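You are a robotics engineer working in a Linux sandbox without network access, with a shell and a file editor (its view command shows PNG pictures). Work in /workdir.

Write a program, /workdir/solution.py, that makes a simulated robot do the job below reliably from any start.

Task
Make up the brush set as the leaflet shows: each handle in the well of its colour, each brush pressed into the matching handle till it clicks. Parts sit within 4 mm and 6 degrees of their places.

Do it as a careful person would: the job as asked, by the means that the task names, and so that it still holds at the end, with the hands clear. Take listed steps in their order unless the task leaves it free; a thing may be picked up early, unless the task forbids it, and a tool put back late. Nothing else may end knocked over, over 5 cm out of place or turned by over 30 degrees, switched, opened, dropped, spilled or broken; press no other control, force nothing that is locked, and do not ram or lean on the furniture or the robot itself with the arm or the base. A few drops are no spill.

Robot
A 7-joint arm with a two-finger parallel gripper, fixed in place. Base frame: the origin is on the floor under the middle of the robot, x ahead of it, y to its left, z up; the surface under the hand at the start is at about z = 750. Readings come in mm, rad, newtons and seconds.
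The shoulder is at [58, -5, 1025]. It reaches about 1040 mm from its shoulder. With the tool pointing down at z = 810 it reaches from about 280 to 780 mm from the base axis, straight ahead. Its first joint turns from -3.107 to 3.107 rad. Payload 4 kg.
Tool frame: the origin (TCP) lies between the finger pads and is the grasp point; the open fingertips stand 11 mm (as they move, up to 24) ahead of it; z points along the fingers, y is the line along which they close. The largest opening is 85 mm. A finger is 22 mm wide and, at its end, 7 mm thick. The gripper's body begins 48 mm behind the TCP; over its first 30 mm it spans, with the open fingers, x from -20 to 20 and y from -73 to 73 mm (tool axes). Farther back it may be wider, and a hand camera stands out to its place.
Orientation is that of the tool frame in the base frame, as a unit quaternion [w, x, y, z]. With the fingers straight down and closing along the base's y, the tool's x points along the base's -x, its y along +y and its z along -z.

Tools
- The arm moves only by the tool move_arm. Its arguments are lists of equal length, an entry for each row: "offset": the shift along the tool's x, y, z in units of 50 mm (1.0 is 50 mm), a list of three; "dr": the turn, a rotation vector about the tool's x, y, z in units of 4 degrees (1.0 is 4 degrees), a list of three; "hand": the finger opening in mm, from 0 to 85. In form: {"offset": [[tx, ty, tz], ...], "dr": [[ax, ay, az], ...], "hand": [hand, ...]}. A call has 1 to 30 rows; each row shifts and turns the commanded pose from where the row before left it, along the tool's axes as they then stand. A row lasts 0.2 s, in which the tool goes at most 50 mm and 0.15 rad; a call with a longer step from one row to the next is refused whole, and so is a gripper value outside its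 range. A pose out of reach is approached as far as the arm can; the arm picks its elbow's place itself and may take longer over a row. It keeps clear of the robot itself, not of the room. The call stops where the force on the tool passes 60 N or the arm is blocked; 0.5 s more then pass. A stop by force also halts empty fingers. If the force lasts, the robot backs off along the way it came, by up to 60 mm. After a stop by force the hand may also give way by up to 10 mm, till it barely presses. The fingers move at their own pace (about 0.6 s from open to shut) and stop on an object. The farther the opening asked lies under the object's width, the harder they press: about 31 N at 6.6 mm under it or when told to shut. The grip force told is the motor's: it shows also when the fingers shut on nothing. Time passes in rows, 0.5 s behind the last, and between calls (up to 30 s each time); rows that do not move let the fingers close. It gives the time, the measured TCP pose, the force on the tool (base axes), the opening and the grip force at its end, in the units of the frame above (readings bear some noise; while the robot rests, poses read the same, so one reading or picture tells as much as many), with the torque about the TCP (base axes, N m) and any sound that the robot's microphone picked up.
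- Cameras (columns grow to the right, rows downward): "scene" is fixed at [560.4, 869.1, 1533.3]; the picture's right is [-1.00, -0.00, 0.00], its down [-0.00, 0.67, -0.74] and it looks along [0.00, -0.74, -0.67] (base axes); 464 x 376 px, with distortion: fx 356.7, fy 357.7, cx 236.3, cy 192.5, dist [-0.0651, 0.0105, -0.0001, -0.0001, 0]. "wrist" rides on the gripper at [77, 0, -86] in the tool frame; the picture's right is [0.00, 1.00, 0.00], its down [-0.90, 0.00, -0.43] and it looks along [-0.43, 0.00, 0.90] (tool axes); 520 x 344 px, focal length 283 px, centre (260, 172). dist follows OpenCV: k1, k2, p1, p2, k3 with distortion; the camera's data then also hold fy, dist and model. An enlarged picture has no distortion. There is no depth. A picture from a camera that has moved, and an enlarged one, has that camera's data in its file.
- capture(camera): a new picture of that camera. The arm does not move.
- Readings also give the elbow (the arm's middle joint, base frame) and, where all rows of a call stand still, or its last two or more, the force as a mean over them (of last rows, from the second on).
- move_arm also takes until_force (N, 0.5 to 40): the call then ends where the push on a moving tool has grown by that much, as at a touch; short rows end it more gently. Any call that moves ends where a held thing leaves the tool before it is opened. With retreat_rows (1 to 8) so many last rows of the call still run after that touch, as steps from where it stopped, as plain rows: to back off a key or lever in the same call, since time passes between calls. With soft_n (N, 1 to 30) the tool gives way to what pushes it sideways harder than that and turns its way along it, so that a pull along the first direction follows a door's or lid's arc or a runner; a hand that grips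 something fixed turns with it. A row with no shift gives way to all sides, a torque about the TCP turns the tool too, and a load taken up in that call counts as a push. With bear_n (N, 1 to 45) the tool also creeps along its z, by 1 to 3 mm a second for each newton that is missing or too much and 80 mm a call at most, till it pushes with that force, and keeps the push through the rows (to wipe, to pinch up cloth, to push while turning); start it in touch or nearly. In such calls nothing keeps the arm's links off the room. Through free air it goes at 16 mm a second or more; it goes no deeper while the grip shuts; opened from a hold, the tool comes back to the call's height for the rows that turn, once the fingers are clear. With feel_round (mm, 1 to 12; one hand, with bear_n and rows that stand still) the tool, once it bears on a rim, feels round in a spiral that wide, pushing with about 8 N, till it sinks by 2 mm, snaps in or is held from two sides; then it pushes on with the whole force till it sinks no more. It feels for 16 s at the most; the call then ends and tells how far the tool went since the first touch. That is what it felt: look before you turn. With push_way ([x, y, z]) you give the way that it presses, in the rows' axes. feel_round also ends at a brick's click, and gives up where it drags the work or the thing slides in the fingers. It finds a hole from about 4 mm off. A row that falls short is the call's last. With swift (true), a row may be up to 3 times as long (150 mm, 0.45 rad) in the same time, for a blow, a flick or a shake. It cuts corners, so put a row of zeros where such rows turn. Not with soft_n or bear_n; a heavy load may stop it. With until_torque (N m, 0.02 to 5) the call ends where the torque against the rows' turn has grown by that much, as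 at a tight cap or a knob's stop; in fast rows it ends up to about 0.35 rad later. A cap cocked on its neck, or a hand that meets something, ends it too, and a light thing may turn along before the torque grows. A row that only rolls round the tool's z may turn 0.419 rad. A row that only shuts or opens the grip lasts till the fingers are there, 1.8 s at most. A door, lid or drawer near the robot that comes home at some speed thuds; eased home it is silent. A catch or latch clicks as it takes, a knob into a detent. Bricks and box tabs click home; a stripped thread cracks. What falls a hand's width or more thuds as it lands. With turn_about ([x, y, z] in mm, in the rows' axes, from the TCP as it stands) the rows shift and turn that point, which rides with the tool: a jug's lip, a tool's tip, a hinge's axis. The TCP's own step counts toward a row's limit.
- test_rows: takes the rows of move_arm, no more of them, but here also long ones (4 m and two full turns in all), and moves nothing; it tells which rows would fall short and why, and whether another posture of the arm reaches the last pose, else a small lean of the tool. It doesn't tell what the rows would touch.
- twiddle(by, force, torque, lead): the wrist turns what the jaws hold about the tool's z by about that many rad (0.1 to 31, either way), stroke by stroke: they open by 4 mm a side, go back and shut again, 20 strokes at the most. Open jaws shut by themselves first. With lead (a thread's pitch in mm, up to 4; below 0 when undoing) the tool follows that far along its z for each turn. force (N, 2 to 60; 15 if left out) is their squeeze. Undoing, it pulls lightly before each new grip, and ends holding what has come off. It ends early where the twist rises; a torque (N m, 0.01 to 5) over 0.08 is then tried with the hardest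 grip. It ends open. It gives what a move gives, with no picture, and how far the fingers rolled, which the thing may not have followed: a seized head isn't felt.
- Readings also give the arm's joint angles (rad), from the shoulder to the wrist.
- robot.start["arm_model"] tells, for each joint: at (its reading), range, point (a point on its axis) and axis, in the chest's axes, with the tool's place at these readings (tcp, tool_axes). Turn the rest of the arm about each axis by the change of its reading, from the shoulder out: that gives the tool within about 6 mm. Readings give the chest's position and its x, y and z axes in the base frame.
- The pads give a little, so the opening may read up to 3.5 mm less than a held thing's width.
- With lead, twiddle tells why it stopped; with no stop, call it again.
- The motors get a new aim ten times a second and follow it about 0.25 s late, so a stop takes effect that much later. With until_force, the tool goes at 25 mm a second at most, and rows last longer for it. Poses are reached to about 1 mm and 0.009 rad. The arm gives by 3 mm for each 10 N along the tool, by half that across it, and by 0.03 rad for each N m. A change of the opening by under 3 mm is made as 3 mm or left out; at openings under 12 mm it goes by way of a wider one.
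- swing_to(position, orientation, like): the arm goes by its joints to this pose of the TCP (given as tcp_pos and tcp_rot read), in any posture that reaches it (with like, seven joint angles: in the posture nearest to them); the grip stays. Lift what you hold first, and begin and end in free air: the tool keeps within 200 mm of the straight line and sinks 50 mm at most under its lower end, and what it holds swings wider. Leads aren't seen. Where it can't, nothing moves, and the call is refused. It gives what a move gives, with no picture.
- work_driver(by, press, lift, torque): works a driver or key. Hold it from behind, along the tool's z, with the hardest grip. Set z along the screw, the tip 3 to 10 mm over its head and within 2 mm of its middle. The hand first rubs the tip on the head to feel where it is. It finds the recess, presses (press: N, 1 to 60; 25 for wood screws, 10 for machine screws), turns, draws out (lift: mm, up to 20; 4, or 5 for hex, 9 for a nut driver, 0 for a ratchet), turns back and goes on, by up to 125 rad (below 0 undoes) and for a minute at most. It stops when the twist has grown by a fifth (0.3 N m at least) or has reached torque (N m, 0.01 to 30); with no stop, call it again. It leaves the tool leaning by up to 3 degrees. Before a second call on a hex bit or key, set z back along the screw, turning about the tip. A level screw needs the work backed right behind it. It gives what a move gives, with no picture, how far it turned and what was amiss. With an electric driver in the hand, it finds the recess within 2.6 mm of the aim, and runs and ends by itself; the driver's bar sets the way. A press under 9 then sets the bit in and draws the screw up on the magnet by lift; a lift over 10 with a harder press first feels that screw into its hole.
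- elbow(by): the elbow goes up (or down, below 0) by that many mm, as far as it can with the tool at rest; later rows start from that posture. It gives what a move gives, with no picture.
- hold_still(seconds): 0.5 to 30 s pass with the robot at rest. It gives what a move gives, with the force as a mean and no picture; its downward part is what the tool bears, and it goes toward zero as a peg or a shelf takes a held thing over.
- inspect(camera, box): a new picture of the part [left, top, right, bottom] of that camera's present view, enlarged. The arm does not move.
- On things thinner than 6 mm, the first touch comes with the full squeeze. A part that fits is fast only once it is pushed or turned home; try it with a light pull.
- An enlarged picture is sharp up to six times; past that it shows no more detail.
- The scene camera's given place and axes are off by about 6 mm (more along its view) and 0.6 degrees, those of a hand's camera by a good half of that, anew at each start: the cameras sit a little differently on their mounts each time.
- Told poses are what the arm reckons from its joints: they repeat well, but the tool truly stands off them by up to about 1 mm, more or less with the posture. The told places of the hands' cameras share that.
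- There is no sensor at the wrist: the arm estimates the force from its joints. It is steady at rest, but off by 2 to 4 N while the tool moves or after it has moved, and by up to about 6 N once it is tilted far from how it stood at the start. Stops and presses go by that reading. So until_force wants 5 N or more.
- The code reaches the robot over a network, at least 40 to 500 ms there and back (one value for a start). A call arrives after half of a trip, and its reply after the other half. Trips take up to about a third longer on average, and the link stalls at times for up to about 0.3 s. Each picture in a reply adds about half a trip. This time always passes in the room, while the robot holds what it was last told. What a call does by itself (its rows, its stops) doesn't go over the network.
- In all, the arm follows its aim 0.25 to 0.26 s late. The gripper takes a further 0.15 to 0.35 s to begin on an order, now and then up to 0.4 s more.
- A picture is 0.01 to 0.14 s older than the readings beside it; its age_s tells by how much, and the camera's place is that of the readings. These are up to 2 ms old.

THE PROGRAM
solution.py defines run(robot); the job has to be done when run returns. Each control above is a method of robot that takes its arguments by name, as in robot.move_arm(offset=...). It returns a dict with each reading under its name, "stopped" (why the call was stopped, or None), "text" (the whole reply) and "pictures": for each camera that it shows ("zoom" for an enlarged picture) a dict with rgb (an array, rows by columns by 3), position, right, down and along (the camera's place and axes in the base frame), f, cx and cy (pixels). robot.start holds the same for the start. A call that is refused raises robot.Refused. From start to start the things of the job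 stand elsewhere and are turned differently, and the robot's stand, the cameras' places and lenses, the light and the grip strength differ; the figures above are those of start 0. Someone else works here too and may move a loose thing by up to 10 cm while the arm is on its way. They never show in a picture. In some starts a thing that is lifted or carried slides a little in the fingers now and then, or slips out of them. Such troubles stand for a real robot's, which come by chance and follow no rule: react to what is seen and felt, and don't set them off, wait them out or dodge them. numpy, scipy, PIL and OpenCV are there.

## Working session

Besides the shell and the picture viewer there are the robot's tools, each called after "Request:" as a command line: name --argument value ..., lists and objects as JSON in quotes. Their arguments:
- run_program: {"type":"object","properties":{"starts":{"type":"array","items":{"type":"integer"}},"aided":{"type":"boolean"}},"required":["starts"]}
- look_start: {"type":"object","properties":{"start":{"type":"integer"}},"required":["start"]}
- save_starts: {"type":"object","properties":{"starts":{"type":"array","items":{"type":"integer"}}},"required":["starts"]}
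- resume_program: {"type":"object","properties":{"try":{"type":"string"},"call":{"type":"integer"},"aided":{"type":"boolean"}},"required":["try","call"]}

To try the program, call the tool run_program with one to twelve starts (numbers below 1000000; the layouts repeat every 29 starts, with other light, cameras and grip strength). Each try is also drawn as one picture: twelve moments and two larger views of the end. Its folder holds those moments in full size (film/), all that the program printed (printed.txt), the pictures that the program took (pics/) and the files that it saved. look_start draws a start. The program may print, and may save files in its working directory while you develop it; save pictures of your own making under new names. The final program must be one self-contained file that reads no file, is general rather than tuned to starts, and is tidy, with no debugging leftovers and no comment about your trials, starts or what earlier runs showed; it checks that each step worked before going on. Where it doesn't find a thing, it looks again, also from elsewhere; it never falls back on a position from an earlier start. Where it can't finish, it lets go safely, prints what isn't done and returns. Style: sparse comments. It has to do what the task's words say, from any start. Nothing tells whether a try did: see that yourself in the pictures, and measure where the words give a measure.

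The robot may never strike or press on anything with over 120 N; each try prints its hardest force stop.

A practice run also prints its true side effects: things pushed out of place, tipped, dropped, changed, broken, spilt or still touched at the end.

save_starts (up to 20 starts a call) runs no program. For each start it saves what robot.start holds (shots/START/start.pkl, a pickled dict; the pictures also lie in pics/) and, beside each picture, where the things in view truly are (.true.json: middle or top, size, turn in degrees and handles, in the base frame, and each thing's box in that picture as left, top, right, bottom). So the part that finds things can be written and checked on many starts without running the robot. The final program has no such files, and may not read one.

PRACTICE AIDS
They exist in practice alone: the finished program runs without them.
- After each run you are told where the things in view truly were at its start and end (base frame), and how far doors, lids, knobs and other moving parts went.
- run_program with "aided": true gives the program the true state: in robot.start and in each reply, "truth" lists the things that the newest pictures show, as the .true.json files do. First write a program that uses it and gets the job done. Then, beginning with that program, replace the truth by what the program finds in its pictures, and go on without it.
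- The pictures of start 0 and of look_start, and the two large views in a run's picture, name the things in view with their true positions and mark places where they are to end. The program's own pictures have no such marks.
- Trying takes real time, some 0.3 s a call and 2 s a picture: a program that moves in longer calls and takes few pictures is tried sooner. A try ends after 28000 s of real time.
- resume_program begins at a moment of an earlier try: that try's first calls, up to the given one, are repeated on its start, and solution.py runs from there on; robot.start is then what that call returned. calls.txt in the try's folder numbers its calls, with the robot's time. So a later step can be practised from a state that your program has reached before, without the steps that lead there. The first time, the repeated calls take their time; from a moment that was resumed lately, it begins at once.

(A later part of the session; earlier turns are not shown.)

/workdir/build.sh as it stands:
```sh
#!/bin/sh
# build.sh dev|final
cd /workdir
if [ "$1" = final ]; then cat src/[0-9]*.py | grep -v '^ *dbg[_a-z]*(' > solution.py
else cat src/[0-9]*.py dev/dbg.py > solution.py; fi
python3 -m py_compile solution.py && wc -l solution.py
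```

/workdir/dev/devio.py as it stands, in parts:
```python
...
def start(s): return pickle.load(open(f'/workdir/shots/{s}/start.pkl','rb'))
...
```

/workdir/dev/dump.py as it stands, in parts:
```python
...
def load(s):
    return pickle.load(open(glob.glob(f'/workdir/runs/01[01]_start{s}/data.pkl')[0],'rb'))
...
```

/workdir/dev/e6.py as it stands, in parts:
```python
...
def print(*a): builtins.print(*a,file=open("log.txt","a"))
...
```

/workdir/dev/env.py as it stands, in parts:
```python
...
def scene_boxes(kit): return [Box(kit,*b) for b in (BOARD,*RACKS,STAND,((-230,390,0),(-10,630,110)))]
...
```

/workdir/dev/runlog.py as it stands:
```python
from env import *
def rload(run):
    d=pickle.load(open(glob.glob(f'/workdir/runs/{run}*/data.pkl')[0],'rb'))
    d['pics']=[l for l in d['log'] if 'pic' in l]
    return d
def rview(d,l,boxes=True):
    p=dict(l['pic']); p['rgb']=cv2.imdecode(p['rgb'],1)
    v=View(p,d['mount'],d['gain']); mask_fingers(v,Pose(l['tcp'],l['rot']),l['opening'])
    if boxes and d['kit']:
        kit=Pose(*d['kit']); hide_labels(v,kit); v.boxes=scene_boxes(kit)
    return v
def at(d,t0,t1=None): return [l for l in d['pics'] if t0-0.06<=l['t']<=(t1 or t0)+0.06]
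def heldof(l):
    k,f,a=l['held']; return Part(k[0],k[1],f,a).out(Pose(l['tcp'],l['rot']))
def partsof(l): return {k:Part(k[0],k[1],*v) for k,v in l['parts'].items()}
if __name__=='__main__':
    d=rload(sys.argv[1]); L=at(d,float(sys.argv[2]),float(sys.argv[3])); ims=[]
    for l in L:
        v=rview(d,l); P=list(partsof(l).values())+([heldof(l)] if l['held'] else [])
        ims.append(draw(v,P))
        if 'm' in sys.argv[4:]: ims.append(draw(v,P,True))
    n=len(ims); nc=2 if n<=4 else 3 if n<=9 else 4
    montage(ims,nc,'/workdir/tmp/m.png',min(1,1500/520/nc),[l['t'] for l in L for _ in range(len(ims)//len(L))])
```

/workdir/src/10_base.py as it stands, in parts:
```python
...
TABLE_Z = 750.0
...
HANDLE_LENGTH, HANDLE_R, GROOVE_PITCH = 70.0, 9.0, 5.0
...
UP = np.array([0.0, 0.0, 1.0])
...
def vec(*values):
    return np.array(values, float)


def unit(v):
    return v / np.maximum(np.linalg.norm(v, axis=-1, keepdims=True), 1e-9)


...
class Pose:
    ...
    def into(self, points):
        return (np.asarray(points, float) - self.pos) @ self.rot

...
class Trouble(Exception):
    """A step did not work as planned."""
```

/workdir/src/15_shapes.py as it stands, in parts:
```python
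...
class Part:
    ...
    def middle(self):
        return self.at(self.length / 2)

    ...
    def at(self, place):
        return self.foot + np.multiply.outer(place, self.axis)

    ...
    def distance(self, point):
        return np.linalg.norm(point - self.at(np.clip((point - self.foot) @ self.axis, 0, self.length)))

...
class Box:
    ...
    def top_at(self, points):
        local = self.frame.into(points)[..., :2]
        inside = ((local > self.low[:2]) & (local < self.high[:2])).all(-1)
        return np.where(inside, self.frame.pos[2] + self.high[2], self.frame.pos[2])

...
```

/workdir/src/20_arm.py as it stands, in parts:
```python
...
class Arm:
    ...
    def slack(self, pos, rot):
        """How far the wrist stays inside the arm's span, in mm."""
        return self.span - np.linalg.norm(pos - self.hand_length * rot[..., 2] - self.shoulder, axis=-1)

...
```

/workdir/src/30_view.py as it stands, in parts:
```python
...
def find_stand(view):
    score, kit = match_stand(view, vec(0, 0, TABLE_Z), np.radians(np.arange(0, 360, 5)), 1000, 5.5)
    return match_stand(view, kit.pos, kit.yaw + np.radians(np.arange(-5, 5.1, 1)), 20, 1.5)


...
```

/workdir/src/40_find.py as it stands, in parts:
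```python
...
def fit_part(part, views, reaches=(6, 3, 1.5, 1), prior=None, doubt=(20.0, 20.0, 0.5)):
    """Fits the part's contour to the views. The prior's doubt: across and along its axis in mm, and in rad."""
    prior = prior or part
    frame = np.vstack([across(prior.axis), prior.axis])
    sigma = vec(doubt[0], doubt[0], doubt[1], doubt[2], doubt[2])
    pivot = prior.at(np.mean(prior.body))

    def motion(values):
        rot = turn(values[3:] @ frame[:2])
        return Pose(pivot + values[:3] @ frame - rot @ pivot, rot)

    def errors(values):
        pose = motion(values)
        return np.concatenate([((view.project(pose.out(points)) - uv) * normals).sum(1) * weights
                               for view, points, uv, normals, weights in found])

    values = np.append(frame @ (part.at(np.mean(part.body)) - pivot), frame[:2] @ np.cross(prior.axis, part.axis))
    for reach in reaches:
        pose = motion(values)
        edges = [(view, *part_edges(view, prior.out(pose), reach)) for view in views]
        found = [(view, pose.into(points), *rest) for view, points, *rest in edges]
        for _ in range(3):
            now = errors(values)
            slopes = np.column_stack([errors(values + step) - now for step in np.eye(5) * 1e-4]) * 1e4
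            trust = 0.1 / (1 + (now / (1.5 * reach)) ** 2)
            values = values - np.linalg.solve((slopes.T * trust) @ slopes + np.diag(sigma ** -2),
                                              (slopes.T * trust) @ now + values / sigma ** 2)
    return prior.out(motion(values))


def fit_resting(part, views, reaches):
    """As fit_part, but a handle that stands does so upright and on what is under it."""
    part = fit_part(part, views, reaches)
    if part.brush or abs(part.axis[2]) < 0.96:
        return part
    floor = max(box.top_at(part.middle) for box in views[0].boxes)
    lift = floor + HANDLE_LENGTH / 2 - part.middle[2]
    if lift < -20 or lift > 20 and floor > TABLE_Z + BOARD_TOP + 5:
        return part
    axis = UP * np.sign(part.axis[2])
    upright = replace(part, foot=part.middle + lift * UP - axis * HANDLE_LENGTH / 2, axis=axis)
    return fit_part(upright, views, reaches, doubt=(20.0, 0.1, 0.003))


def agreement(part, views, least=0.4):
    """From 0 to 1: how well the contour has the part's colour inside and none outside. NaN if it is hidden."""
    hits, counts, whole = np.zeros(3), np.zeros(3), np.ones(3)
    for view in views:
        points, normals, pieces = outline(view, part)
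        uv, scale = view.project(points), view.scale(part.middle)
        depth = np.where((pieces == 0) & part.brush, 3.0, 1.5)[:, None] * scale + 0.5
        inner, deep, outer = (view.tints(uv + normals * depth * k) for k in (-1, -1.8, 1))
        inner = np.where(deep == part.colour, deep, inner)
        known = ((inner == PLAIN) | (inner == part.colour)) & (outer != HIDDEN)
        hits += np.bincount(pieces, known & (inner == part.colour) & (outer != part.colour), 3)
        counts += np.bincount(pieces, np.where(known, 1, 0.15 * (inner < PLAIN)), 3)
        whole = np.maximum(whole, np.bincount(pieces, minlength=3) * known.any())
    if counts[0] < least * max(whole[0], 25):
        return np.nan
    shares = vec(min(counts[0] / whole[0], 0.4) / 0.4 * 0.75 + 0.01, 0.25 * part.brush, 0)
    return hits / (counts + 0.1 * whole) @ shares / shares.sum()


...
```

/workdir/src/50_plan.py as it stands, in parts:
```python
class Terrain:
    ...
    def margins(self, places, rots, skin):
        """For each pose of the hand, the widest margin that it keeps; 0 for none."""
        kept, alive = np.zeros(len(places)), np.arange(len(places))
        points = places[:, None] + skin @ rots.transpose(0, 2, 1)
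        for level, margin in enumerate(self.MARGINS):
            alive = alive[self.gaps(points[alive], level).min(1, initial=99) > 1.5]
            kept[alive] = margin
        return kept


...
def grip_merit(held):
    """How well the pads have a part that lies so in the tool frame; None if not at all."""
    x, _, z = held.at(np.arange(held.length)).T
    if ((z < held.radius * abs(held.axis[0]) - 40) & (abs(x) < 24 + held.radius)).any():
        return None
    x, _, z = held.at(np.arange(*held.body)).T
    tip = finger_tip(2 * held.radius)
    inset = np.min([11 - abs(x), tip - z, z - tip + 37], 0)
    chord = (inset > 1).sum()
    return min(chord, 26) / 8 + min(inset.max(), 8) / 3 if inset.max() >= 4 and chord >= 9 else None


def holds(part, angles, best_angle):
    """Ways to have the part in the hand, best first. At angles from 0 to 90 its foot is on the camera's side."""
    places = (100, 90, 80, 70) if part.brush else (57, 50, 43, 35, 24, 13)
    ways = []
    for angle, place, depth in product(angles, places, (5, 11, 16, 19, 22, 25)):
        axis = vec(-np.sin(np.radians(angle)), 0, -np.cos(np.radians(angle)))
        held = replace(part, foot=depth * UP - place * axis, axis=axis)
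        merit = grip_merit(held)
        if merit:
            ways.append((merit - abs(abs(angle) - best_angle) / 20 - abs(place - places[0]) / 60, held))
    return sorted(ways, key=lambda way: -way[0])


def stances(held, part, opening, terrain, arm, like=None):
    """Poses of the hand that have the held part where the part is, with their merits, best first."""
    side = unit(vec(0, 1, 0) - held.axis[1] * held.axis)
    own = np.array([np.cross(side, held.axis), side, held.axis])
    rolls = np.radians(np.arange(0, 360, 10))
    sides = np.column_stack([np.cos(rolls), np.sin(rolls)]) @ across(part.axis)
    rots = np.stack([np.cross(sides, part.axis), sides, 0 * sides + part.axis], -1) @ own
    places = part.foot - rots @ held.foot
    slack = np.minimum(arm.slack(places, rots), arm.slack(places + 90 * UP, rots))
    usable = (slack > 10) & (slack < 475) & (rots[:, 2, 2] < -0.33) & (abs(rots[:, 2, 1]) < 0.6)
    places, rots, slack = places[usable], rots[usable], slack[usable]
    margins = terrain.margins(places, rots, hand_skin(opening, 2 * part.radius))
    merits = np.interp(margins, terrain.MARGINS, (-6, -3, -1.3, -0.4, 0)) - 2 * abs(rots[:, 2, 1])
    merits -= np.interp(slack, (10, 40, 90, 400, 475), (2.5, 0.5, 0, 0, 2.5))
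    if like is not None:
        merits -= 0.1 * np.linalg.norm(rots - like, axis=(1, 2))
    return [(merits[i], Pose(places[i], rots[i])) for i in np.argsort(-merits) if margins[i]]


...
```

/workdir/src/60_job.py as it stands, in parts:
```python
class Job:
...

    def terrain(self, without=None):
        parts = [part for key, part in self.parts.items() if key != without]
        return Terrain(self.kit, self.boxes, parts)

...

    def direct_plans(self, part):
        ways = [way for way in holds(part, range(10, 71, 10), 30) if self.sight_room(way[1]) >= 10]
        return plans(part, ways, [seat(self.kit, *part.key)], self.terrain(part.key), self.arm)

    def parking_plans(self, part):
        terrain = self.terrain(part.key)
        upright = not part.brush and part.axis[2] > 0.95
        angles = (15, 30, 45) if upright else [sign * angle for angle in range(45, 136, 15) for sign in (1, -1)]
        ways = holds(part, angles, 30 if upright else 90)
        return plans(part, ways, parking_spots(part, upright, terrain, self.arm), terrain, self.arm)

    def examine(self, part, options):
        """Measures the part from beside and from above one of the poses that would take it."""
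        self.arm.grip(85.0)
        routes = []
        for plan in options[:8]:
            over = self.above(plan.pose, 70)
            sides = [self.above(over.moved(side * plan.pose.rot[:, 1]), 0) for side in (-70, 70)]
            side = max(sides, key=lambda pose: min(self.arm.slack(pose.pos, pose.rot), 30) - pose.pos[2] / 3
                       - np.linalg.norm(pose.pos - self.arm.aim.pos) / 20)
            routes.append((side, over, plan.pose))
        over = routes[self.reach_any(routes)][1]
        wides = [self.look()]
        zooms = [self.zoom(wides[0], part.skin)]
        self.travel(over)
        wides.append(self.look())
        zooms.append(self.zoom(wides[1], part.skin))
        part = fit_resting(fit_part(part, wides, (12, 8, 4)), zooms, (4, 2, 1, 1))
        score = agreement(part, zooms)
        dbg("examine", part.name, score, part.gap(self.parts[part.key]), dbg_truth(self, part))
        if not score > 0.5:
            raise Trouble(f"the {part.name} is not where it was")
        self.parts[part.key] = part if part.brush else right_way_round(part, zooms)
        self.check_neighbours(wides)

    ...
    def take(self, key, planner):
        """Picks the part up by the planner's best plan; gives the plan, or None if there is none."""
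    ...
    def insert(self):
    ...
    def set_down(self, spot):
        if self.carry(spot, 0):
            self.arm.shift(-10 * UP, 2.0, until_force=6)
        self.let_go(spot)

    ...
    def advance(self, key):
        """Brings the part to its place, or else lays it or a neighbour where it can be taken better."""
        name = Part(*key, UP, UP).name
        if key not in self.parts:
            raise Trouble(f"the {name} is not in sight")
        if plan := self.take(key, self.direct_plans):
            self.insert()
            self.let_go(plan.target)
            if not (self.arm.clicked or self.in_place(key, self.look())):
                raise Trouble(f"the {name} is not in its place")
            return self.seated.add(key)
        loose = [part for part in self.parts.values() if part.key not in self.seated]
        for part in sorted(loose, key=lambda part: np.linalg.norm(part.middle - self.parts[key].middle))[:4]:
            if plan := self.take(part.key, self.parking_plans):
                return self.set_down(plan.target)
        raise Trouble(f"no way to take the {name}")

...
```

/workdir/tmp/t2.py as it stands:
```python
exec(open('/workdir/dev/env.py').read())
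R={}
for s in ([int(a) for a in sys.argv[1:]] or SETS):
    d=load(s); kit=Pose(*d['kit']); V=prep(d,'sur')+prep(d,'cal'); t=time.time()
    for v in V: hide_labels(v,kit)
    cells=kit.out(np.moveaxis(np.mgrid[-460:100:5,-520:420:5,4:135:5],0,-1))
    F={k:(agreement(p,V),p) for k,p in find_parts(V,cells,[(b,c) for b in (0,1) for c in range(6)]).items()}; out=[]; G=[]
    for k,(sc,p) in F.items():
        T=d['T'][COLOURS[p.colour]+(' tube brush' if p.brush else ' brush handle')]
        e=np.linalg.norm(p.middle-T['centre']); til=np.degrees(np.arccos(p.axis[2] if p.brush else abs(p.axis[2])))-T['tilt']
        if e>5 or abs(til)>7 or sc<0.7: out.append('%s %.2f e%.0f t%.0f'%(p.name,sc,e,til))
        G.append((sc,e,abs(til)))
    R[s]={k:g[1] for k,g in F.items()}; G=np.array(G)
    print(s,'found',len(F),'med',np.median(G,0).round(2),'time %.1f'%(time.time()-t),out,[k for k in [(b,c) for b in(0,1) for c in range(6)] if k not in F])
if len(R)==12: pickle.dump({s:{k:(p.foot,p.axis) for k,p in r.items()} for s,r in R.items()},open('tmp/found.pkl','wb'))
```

View /workdir/tmp/m.png

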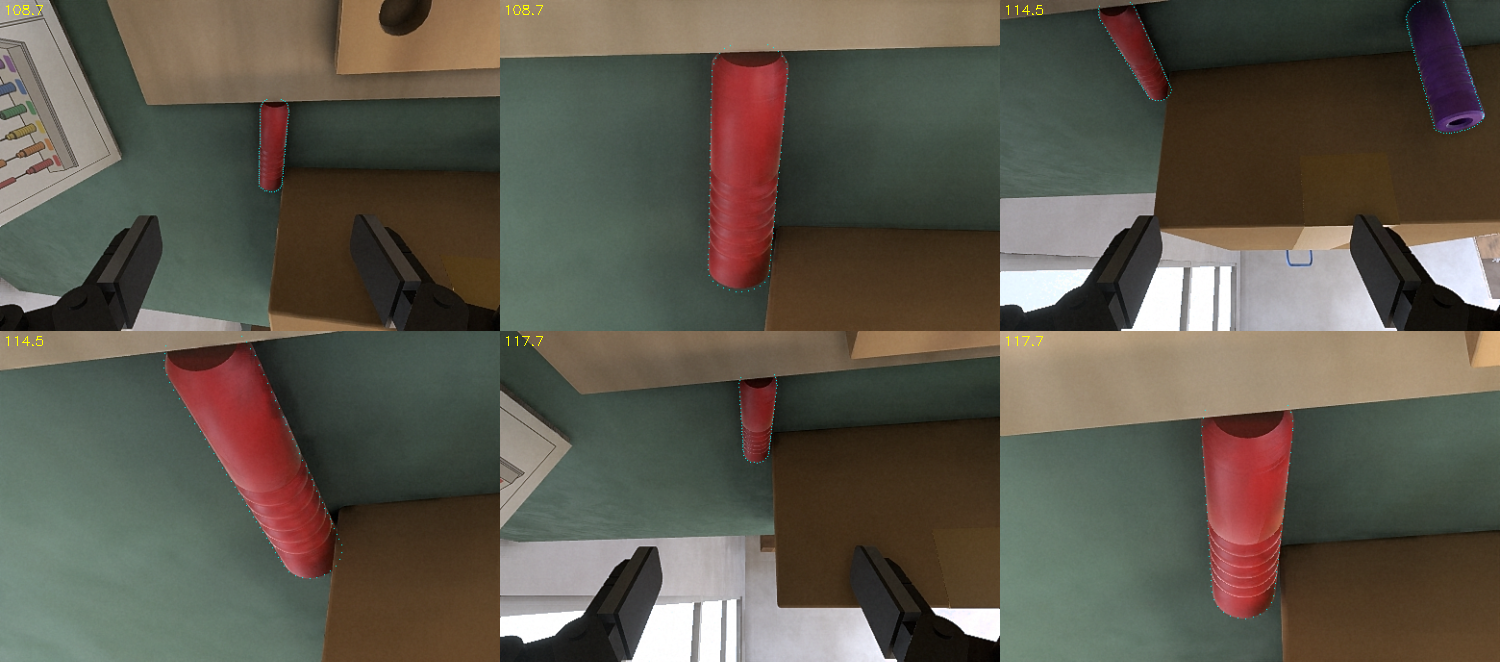

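```bash
cd /workdir && python3 - <<'EOF'
def sub(f,a,b,n=1):
    s=open(f).read(); assert s.count(a)>=1,(f,a); open(f,'w').write(s.replace(a,b,n))
P='src/50_plan.py'
sub(P,'min(1, initial=99) > 1.5]','min(1, initial=99) > min(margin - 1.5, 1.5)]')
sub(P,'if inset.max() >= 4 and chord >= 9 else None','if inset.max() >= 3 and chord >= 7 else None')
sub(P,'(5, 11, 16, 19, 22, 25)','(5, 11, 16, 19, 20.5, 22, 23.5, 25)')
sub(P,'np.arange(0, 360, 10)','np.arange(0, 360, 5)')
EOF
cat >> dev/runlog.py <<'EOF'
EOF
cat > dev/fake.py <<'EOF'
from runlog import *
import types
class FakeRobot:
    def __init__(s,start): s.start=pickle.load(open(f'/workdir/shots/{start%29}/start.pkl','rb')); s.start.setdefault('stopped',None); s.start.setdefault('text','')
def fakejob(run,start,t):
    d=rload(run); l=[l for l in d['pics'] if l['t']<=t+.06][-1]
    j=Job(FakeRobot(start)); j.kit=Pose(*d['kit']); j.boxes=scene_boxes(j.kit); j.parts=partsof(l); j.arm.aim=j.arm.pose=Pose(l['tcp'],l['rot']); j.mount=d['mount']
    return j
def show(j,P,n=6):
    for p in P[:n]:
        print(' merit %.1f'%p.merit,'held',p.held.foot.round(),p.held.axis.round(2),'grip %.1f'%grip_merit(p.held),'open',p.opening,'slack %.0f'%j.arm.slack(p.pose.pos,p.pose.rot),'z',(p.pose.rot[:,2]@j.kit.rot).round(2),'y',(p.pose.rot[:,1]@j.kit.rot).round(2))
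EOF
cat > tmp/t15.py <<'EOF'
import sys; sys.path.insert(0,'/workdir/dev')
from fake import *
for t in (95,108.7,117.7,127):
    j=fakejob('013_start20',20,t); p=j.parts[False,0]; print(t,j.kit.into(p.foot).round(1),p.axis.round(2))
    for f in (j.direct_plans,j.parking_plans):
        t0=time.time(); P=f(p); print(f.__name__,len(P),'%.1fs'%(time.time()-t0)); show(j,P,4)
EOF
python3 tmp/t15.py
```

```text
95 [  6.5 401.    2.4] [-0.22 -0.96  0.17]
direct_plans 113 1.0s
 merit 2.1 held [28.  0. 58.] [-0.64  0.   -0.77] grip 3.5 open 34.0 slack 76 z [ 0.14  0.63 -0.76] y [ 0.97 -0.22 -0.  ]
 merit 1.8 held [33.  0. 50.] [-0.77  0.   -0.64] grip 4.1 open 34.0 slack 47 z [ 0.11  0.49 -0.86] y [ 0.97 -0.22 -0.  ]
 merit 1.7 held [28.  0. 56.] [-0.64  0.   -0.77] grip 4.0 open 34.0 slack 75 z [ 0.14  0.63 -0.76] y [ 0.97 -0.22 -0.  ]
 merit 1.3 held [33.  0. 51.] [-0.77  0.   -0.64] grip 3.4 open 34.0 slack 65 z [ 0.18  0.48 -0.86] y [ 0.97 -0.21  0.09]
parking_plans 211 0.9s
 merit -0.2 held [37.  0. 45.] [-0.87  0.   -0.5 ] grip 2.8 open 34.0 slack 52 z [ 0.23  0.31 -0.92] y [ 0.97 -0.19  0.17]
 merit -0.4 held [-37.   0.  45.] [ 0.87  0.   -0.5 ] grip 2.8 open 34.0 slack 52 z [ 0.23  0.31 -0.92] y [-0.97  0.19 -0.17]
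 merit -0.5 held [37.  0. 46.] [-0.87  0.   -0.5 ] grip 2.1 open 34.0 slack 53 z [ 0.23  0.31 -0.92] y [ 0.97 -0.19  0.17]
 merit -0.7 held [-37.   0.  46.] [ 0.87  0.   -0.5 ] grip 2.1 open 34.0 slack 53 z [ 0.23  0.31 -0.92] y [-0.97  0.19 -0.17]
108.7 [ -5.4 331.7  10. ] [ 0.11  0.99 -0.01]
direct_plans 0 0.2s
parking_plans 154 0.9s
 merit -0.1 held [23.  0. 16.] [-0.97  0.    0.26] grip 3.4 open 34.0 slack 31 z [ 0.19  0.23 -0.95] y [-0.98  0.11 -0.17]
 merit -0.8 held [34.  0. 13.] [-0.97  0.    0.26] grip 3.4 open 34.0 slack 25 z [ 0.19  0.23 -0.95] y [-0.98  0.11 -0.17]
 merit -1.1 held [30.  0.  6.] [-0.87  0.    0.5 ] grip 2.8 open 34.0 slack 47 z [ 0.13  0.48 -0.87] y [-0.99  0.11 -0.09]
 merit -1.4 held [-30.   0.   6.] [0.87 0.   0.5 ] grip 2.8 open 34.0 slack 47 z [ 0.13  0.48 -0.87] y [ 0.99 -0.11  0.09]
117.7 [ -5.4 331.6   9.2] [ 0.11  0.99 -0.01]
direct_plans 0 0.2s
parking_plans 108 0.9s
 merit -1.9 held [30.  0.  8.] [-0.87  0.    0.5 ] grip 2.1 open 34.0 slack 47 z [ 0.13  0.48 -0.87] y [-0.99  0.11 -0.09]
 merit -2.1 held [-30.   0.   8.] [0.87 0.   0.5 ] grip 2.1 open 34.0 slack 47 z [ 0.13  0.48 -0.87] y [ 0.99 -0.11  0.09]
 merit -2.4 held [25.  0.  0.] [-0.71  0.    0.71] grip 3.2 open 34.0 slack 57 z [ 0.08  0.69 -0.71] y [-0.99  0.11 -0.  ]
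 merit -2.4 held [30.  0.  6.] [-0.87  0.    0.5 ] grip 2.8 open 34.0 slack 25 z [ 0.05  0.49 -0.87] y [-0.99  0.11 -0.  ]
127 [ -5.4 331.9   8.4] [ 0.11  0.99 -0.01]
direct_plans 0 0.2s
parking_plans 82 0.9s
 merit -1.9 held [30.  0.  8.] [-0.87  0.    0.5 ] grip 2.1 open 34.0 slack 47 z [ 0.13  0.48 -0.87] y [-0.99  0.11 -0.09]
 merit -2.1 held [-30.   0.   8.] [0.87 0.   0.5 ] grip 2.1 open 34.0 slack 47 z [ 0.13  0.48 -0.87] y [ 0.99 -0.11  0.09]
 merit -2.4 held [30.  0.  6.] [-0.87  0.    0.5 ] grip 2.8 open 34.0 slack 25 z [ 0.05  0.49 -0.87] y [-0.99  0.11 -0.  ]
 merit -2.6 held [-30.   0.   6.] [0.87 0.   0.5 ] grip 2.8 open 34.0 slack 25 z [ 0.05  0.49 -0.87] y [ 0.99 -0.11  0.  ]
```

```bash
cd /workdir && python3 - <<'EOF'
def sub(f,a,b,n=1):
    s=open(f).read(); assert s.count(a)>=1,(f,a); open(f,'w').write(s.replace(a,b,n))
def cut(f,a,b,new):
    s=open(f).read(); i=s.index(a); k=s.index(b,i) if b else len(s); open(f,'w').write(s[:i]+new+s[k:])
F='src/40_find.py'
cut(F,'def fit_resting','def agreement','''def fit_resting(part, views, reaches):
    """As fit_part, but a handle that stands or lies on a flat top does so exactly."""
    part = fit_part(part, views, reaches)
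    floors = np.max([box.top_at(part.at([5, 35, 65])) for box in views[0].boxes], 0)
    height = part.middle[2] - floors[1]
    if part.brush or np.ptp(floors) > 1 and abs(part.axis[2]) < 0.96:
        return part
    if abs(part.axis[2]) > 0.96 and abs(height - HANDLE_LENGTH / 2) < 20 or floors[1] < TABLE_Z + 17 and height < 15 < 99 * abs(part.axis[2]) - 80:
        axis, rest = UP * np.sign(part.axis[2]), HANDLE_LENGTH / 2
    elif abs(part.axis[2]) < 0.2 and abs(height - HANDLE_R) < 3:
        axis, rest = unit(part.axis * [1, 1, 0]), HANDLE_R
    else:
        return part
    foot = part.middle + (rest - height) * UP - axis * HANDLE_LENGTH / 2
    doubt = (20.0, 0.1, 0.003) if axis[2] else ((20.0, 0.3), 20.0, (0.01, 0.5))
    return fit_part(replace(part, foot=foot, axis=axis), views, reaches, doubt=doubt)


''')
sub(F,''' or floors[1] < TABLE_Z + 17 and height < 15 < 99 * abs(part.axis[2]) - 80:''',':')
sub(F,'''    if abs(part.axis[2]) > 0.96 and abs(height - HANDLE_LENGTH / 2) < 20:''','''    if abs(part.axis[2]) > 0.96 and (15 if floors[1] > TABLE_Z + 20 else 0) < height < 55:''')
sub(F,'sigma = vec(doubt[0], doubt[0], doubt[1], doubt[2], doubt[2])','sigma = np.concatenate([np.ones(2) * doubt[0], [doubt[1]], np.ones(2) * doubt[2]])')
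J='src/60_job.py'
sub(J,'''    def terrain(self, without=None):
        parts = [part for key, part in self.parts.items() if key != without]''','''    def terrain(self, *without):
        parts = [part for key, part in self.parts.items() if key not in without]''')
sub(J,'''    def direct_plans(self, part):''','''    def direct_plans(self, part, *without):''')
sub(J,'''self.terrain(part.key), self.arm)''','''self.terrain(part.key, *without), self.arm)''')
sub(J,'''    def parking_plans(self, part):
        terrain = self.terrain(part.key)''','''    def parking_plans(self, part, *without):
        terrain = self.terrain(part.key, *without)''')
sub(J,'''    def examine(self''','''    def blockers(self, part):
        """The loose neighbours that keep the hand from the part, those first that do so alone."""
        near = [key for key, other in self.parts.items() if key != part.key and key not in self.seated
                and other.distance(part.middle) < 160]
        near.sort(key=lambda key: self.parts[key].distance(part.middle))
        if not self.parking_plans(part, *near):
            return []
        return sorted(near[:5], key=lambda key: not self.parking_plans(part, key))

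    def examine(self''')
cut(J,'        loose = [part for part in self.parts.values()','        raise Trouble(f"no way to take','''        if plan := self.take(key, self.parking_plans):
            return self.set_down(plan.target)
        for blocker in self.blockers(self.parts[key]):
            if plan := self.take(blocker, self.parking_plans):
                return self.set_down(plan.target)
''')
EOF
./build.sh dev; python3 tmp/t2.py 2>&1 | tail -14 | cut -c1-200
```

```text
1440 solution.py
16 found 12 med [0.95 0.77 0.26] time 11.6 [] []
13 found 12 med [0.95 1.54 0.13] time 11.3 [] []
14 found 12 med [0.95 0.95 0.2 ] time 12.0 [] []
19 found 12 med [0.94 1.4  0.47] time 9.8 [] []
28 found 12 med [0.96 1.14 0.22] time 10.0 [] []
20 found 12 med [0.96 1.57 0.16] time 12.7 [] []
6 found 12 med [0.94 1.82 0.37] time 11.3 ['orange handle 0.70 e2 t-0'] []
7 found 12 med [0.96 1.12 0.28] time 11.1 [] []
26 found 12 med [0.92 0.77 0.17] time 10.1 ['orange handle 0.63 e0 t0'] []
12 found 12 med [0.95 0.97 0.38] time 9.4 [] []
2 found 12 med [0.95 0.56 0.21] time 12.5 [] []
21 found 12 med [0.96 1.07 0.23] time 11.7 [] []
```

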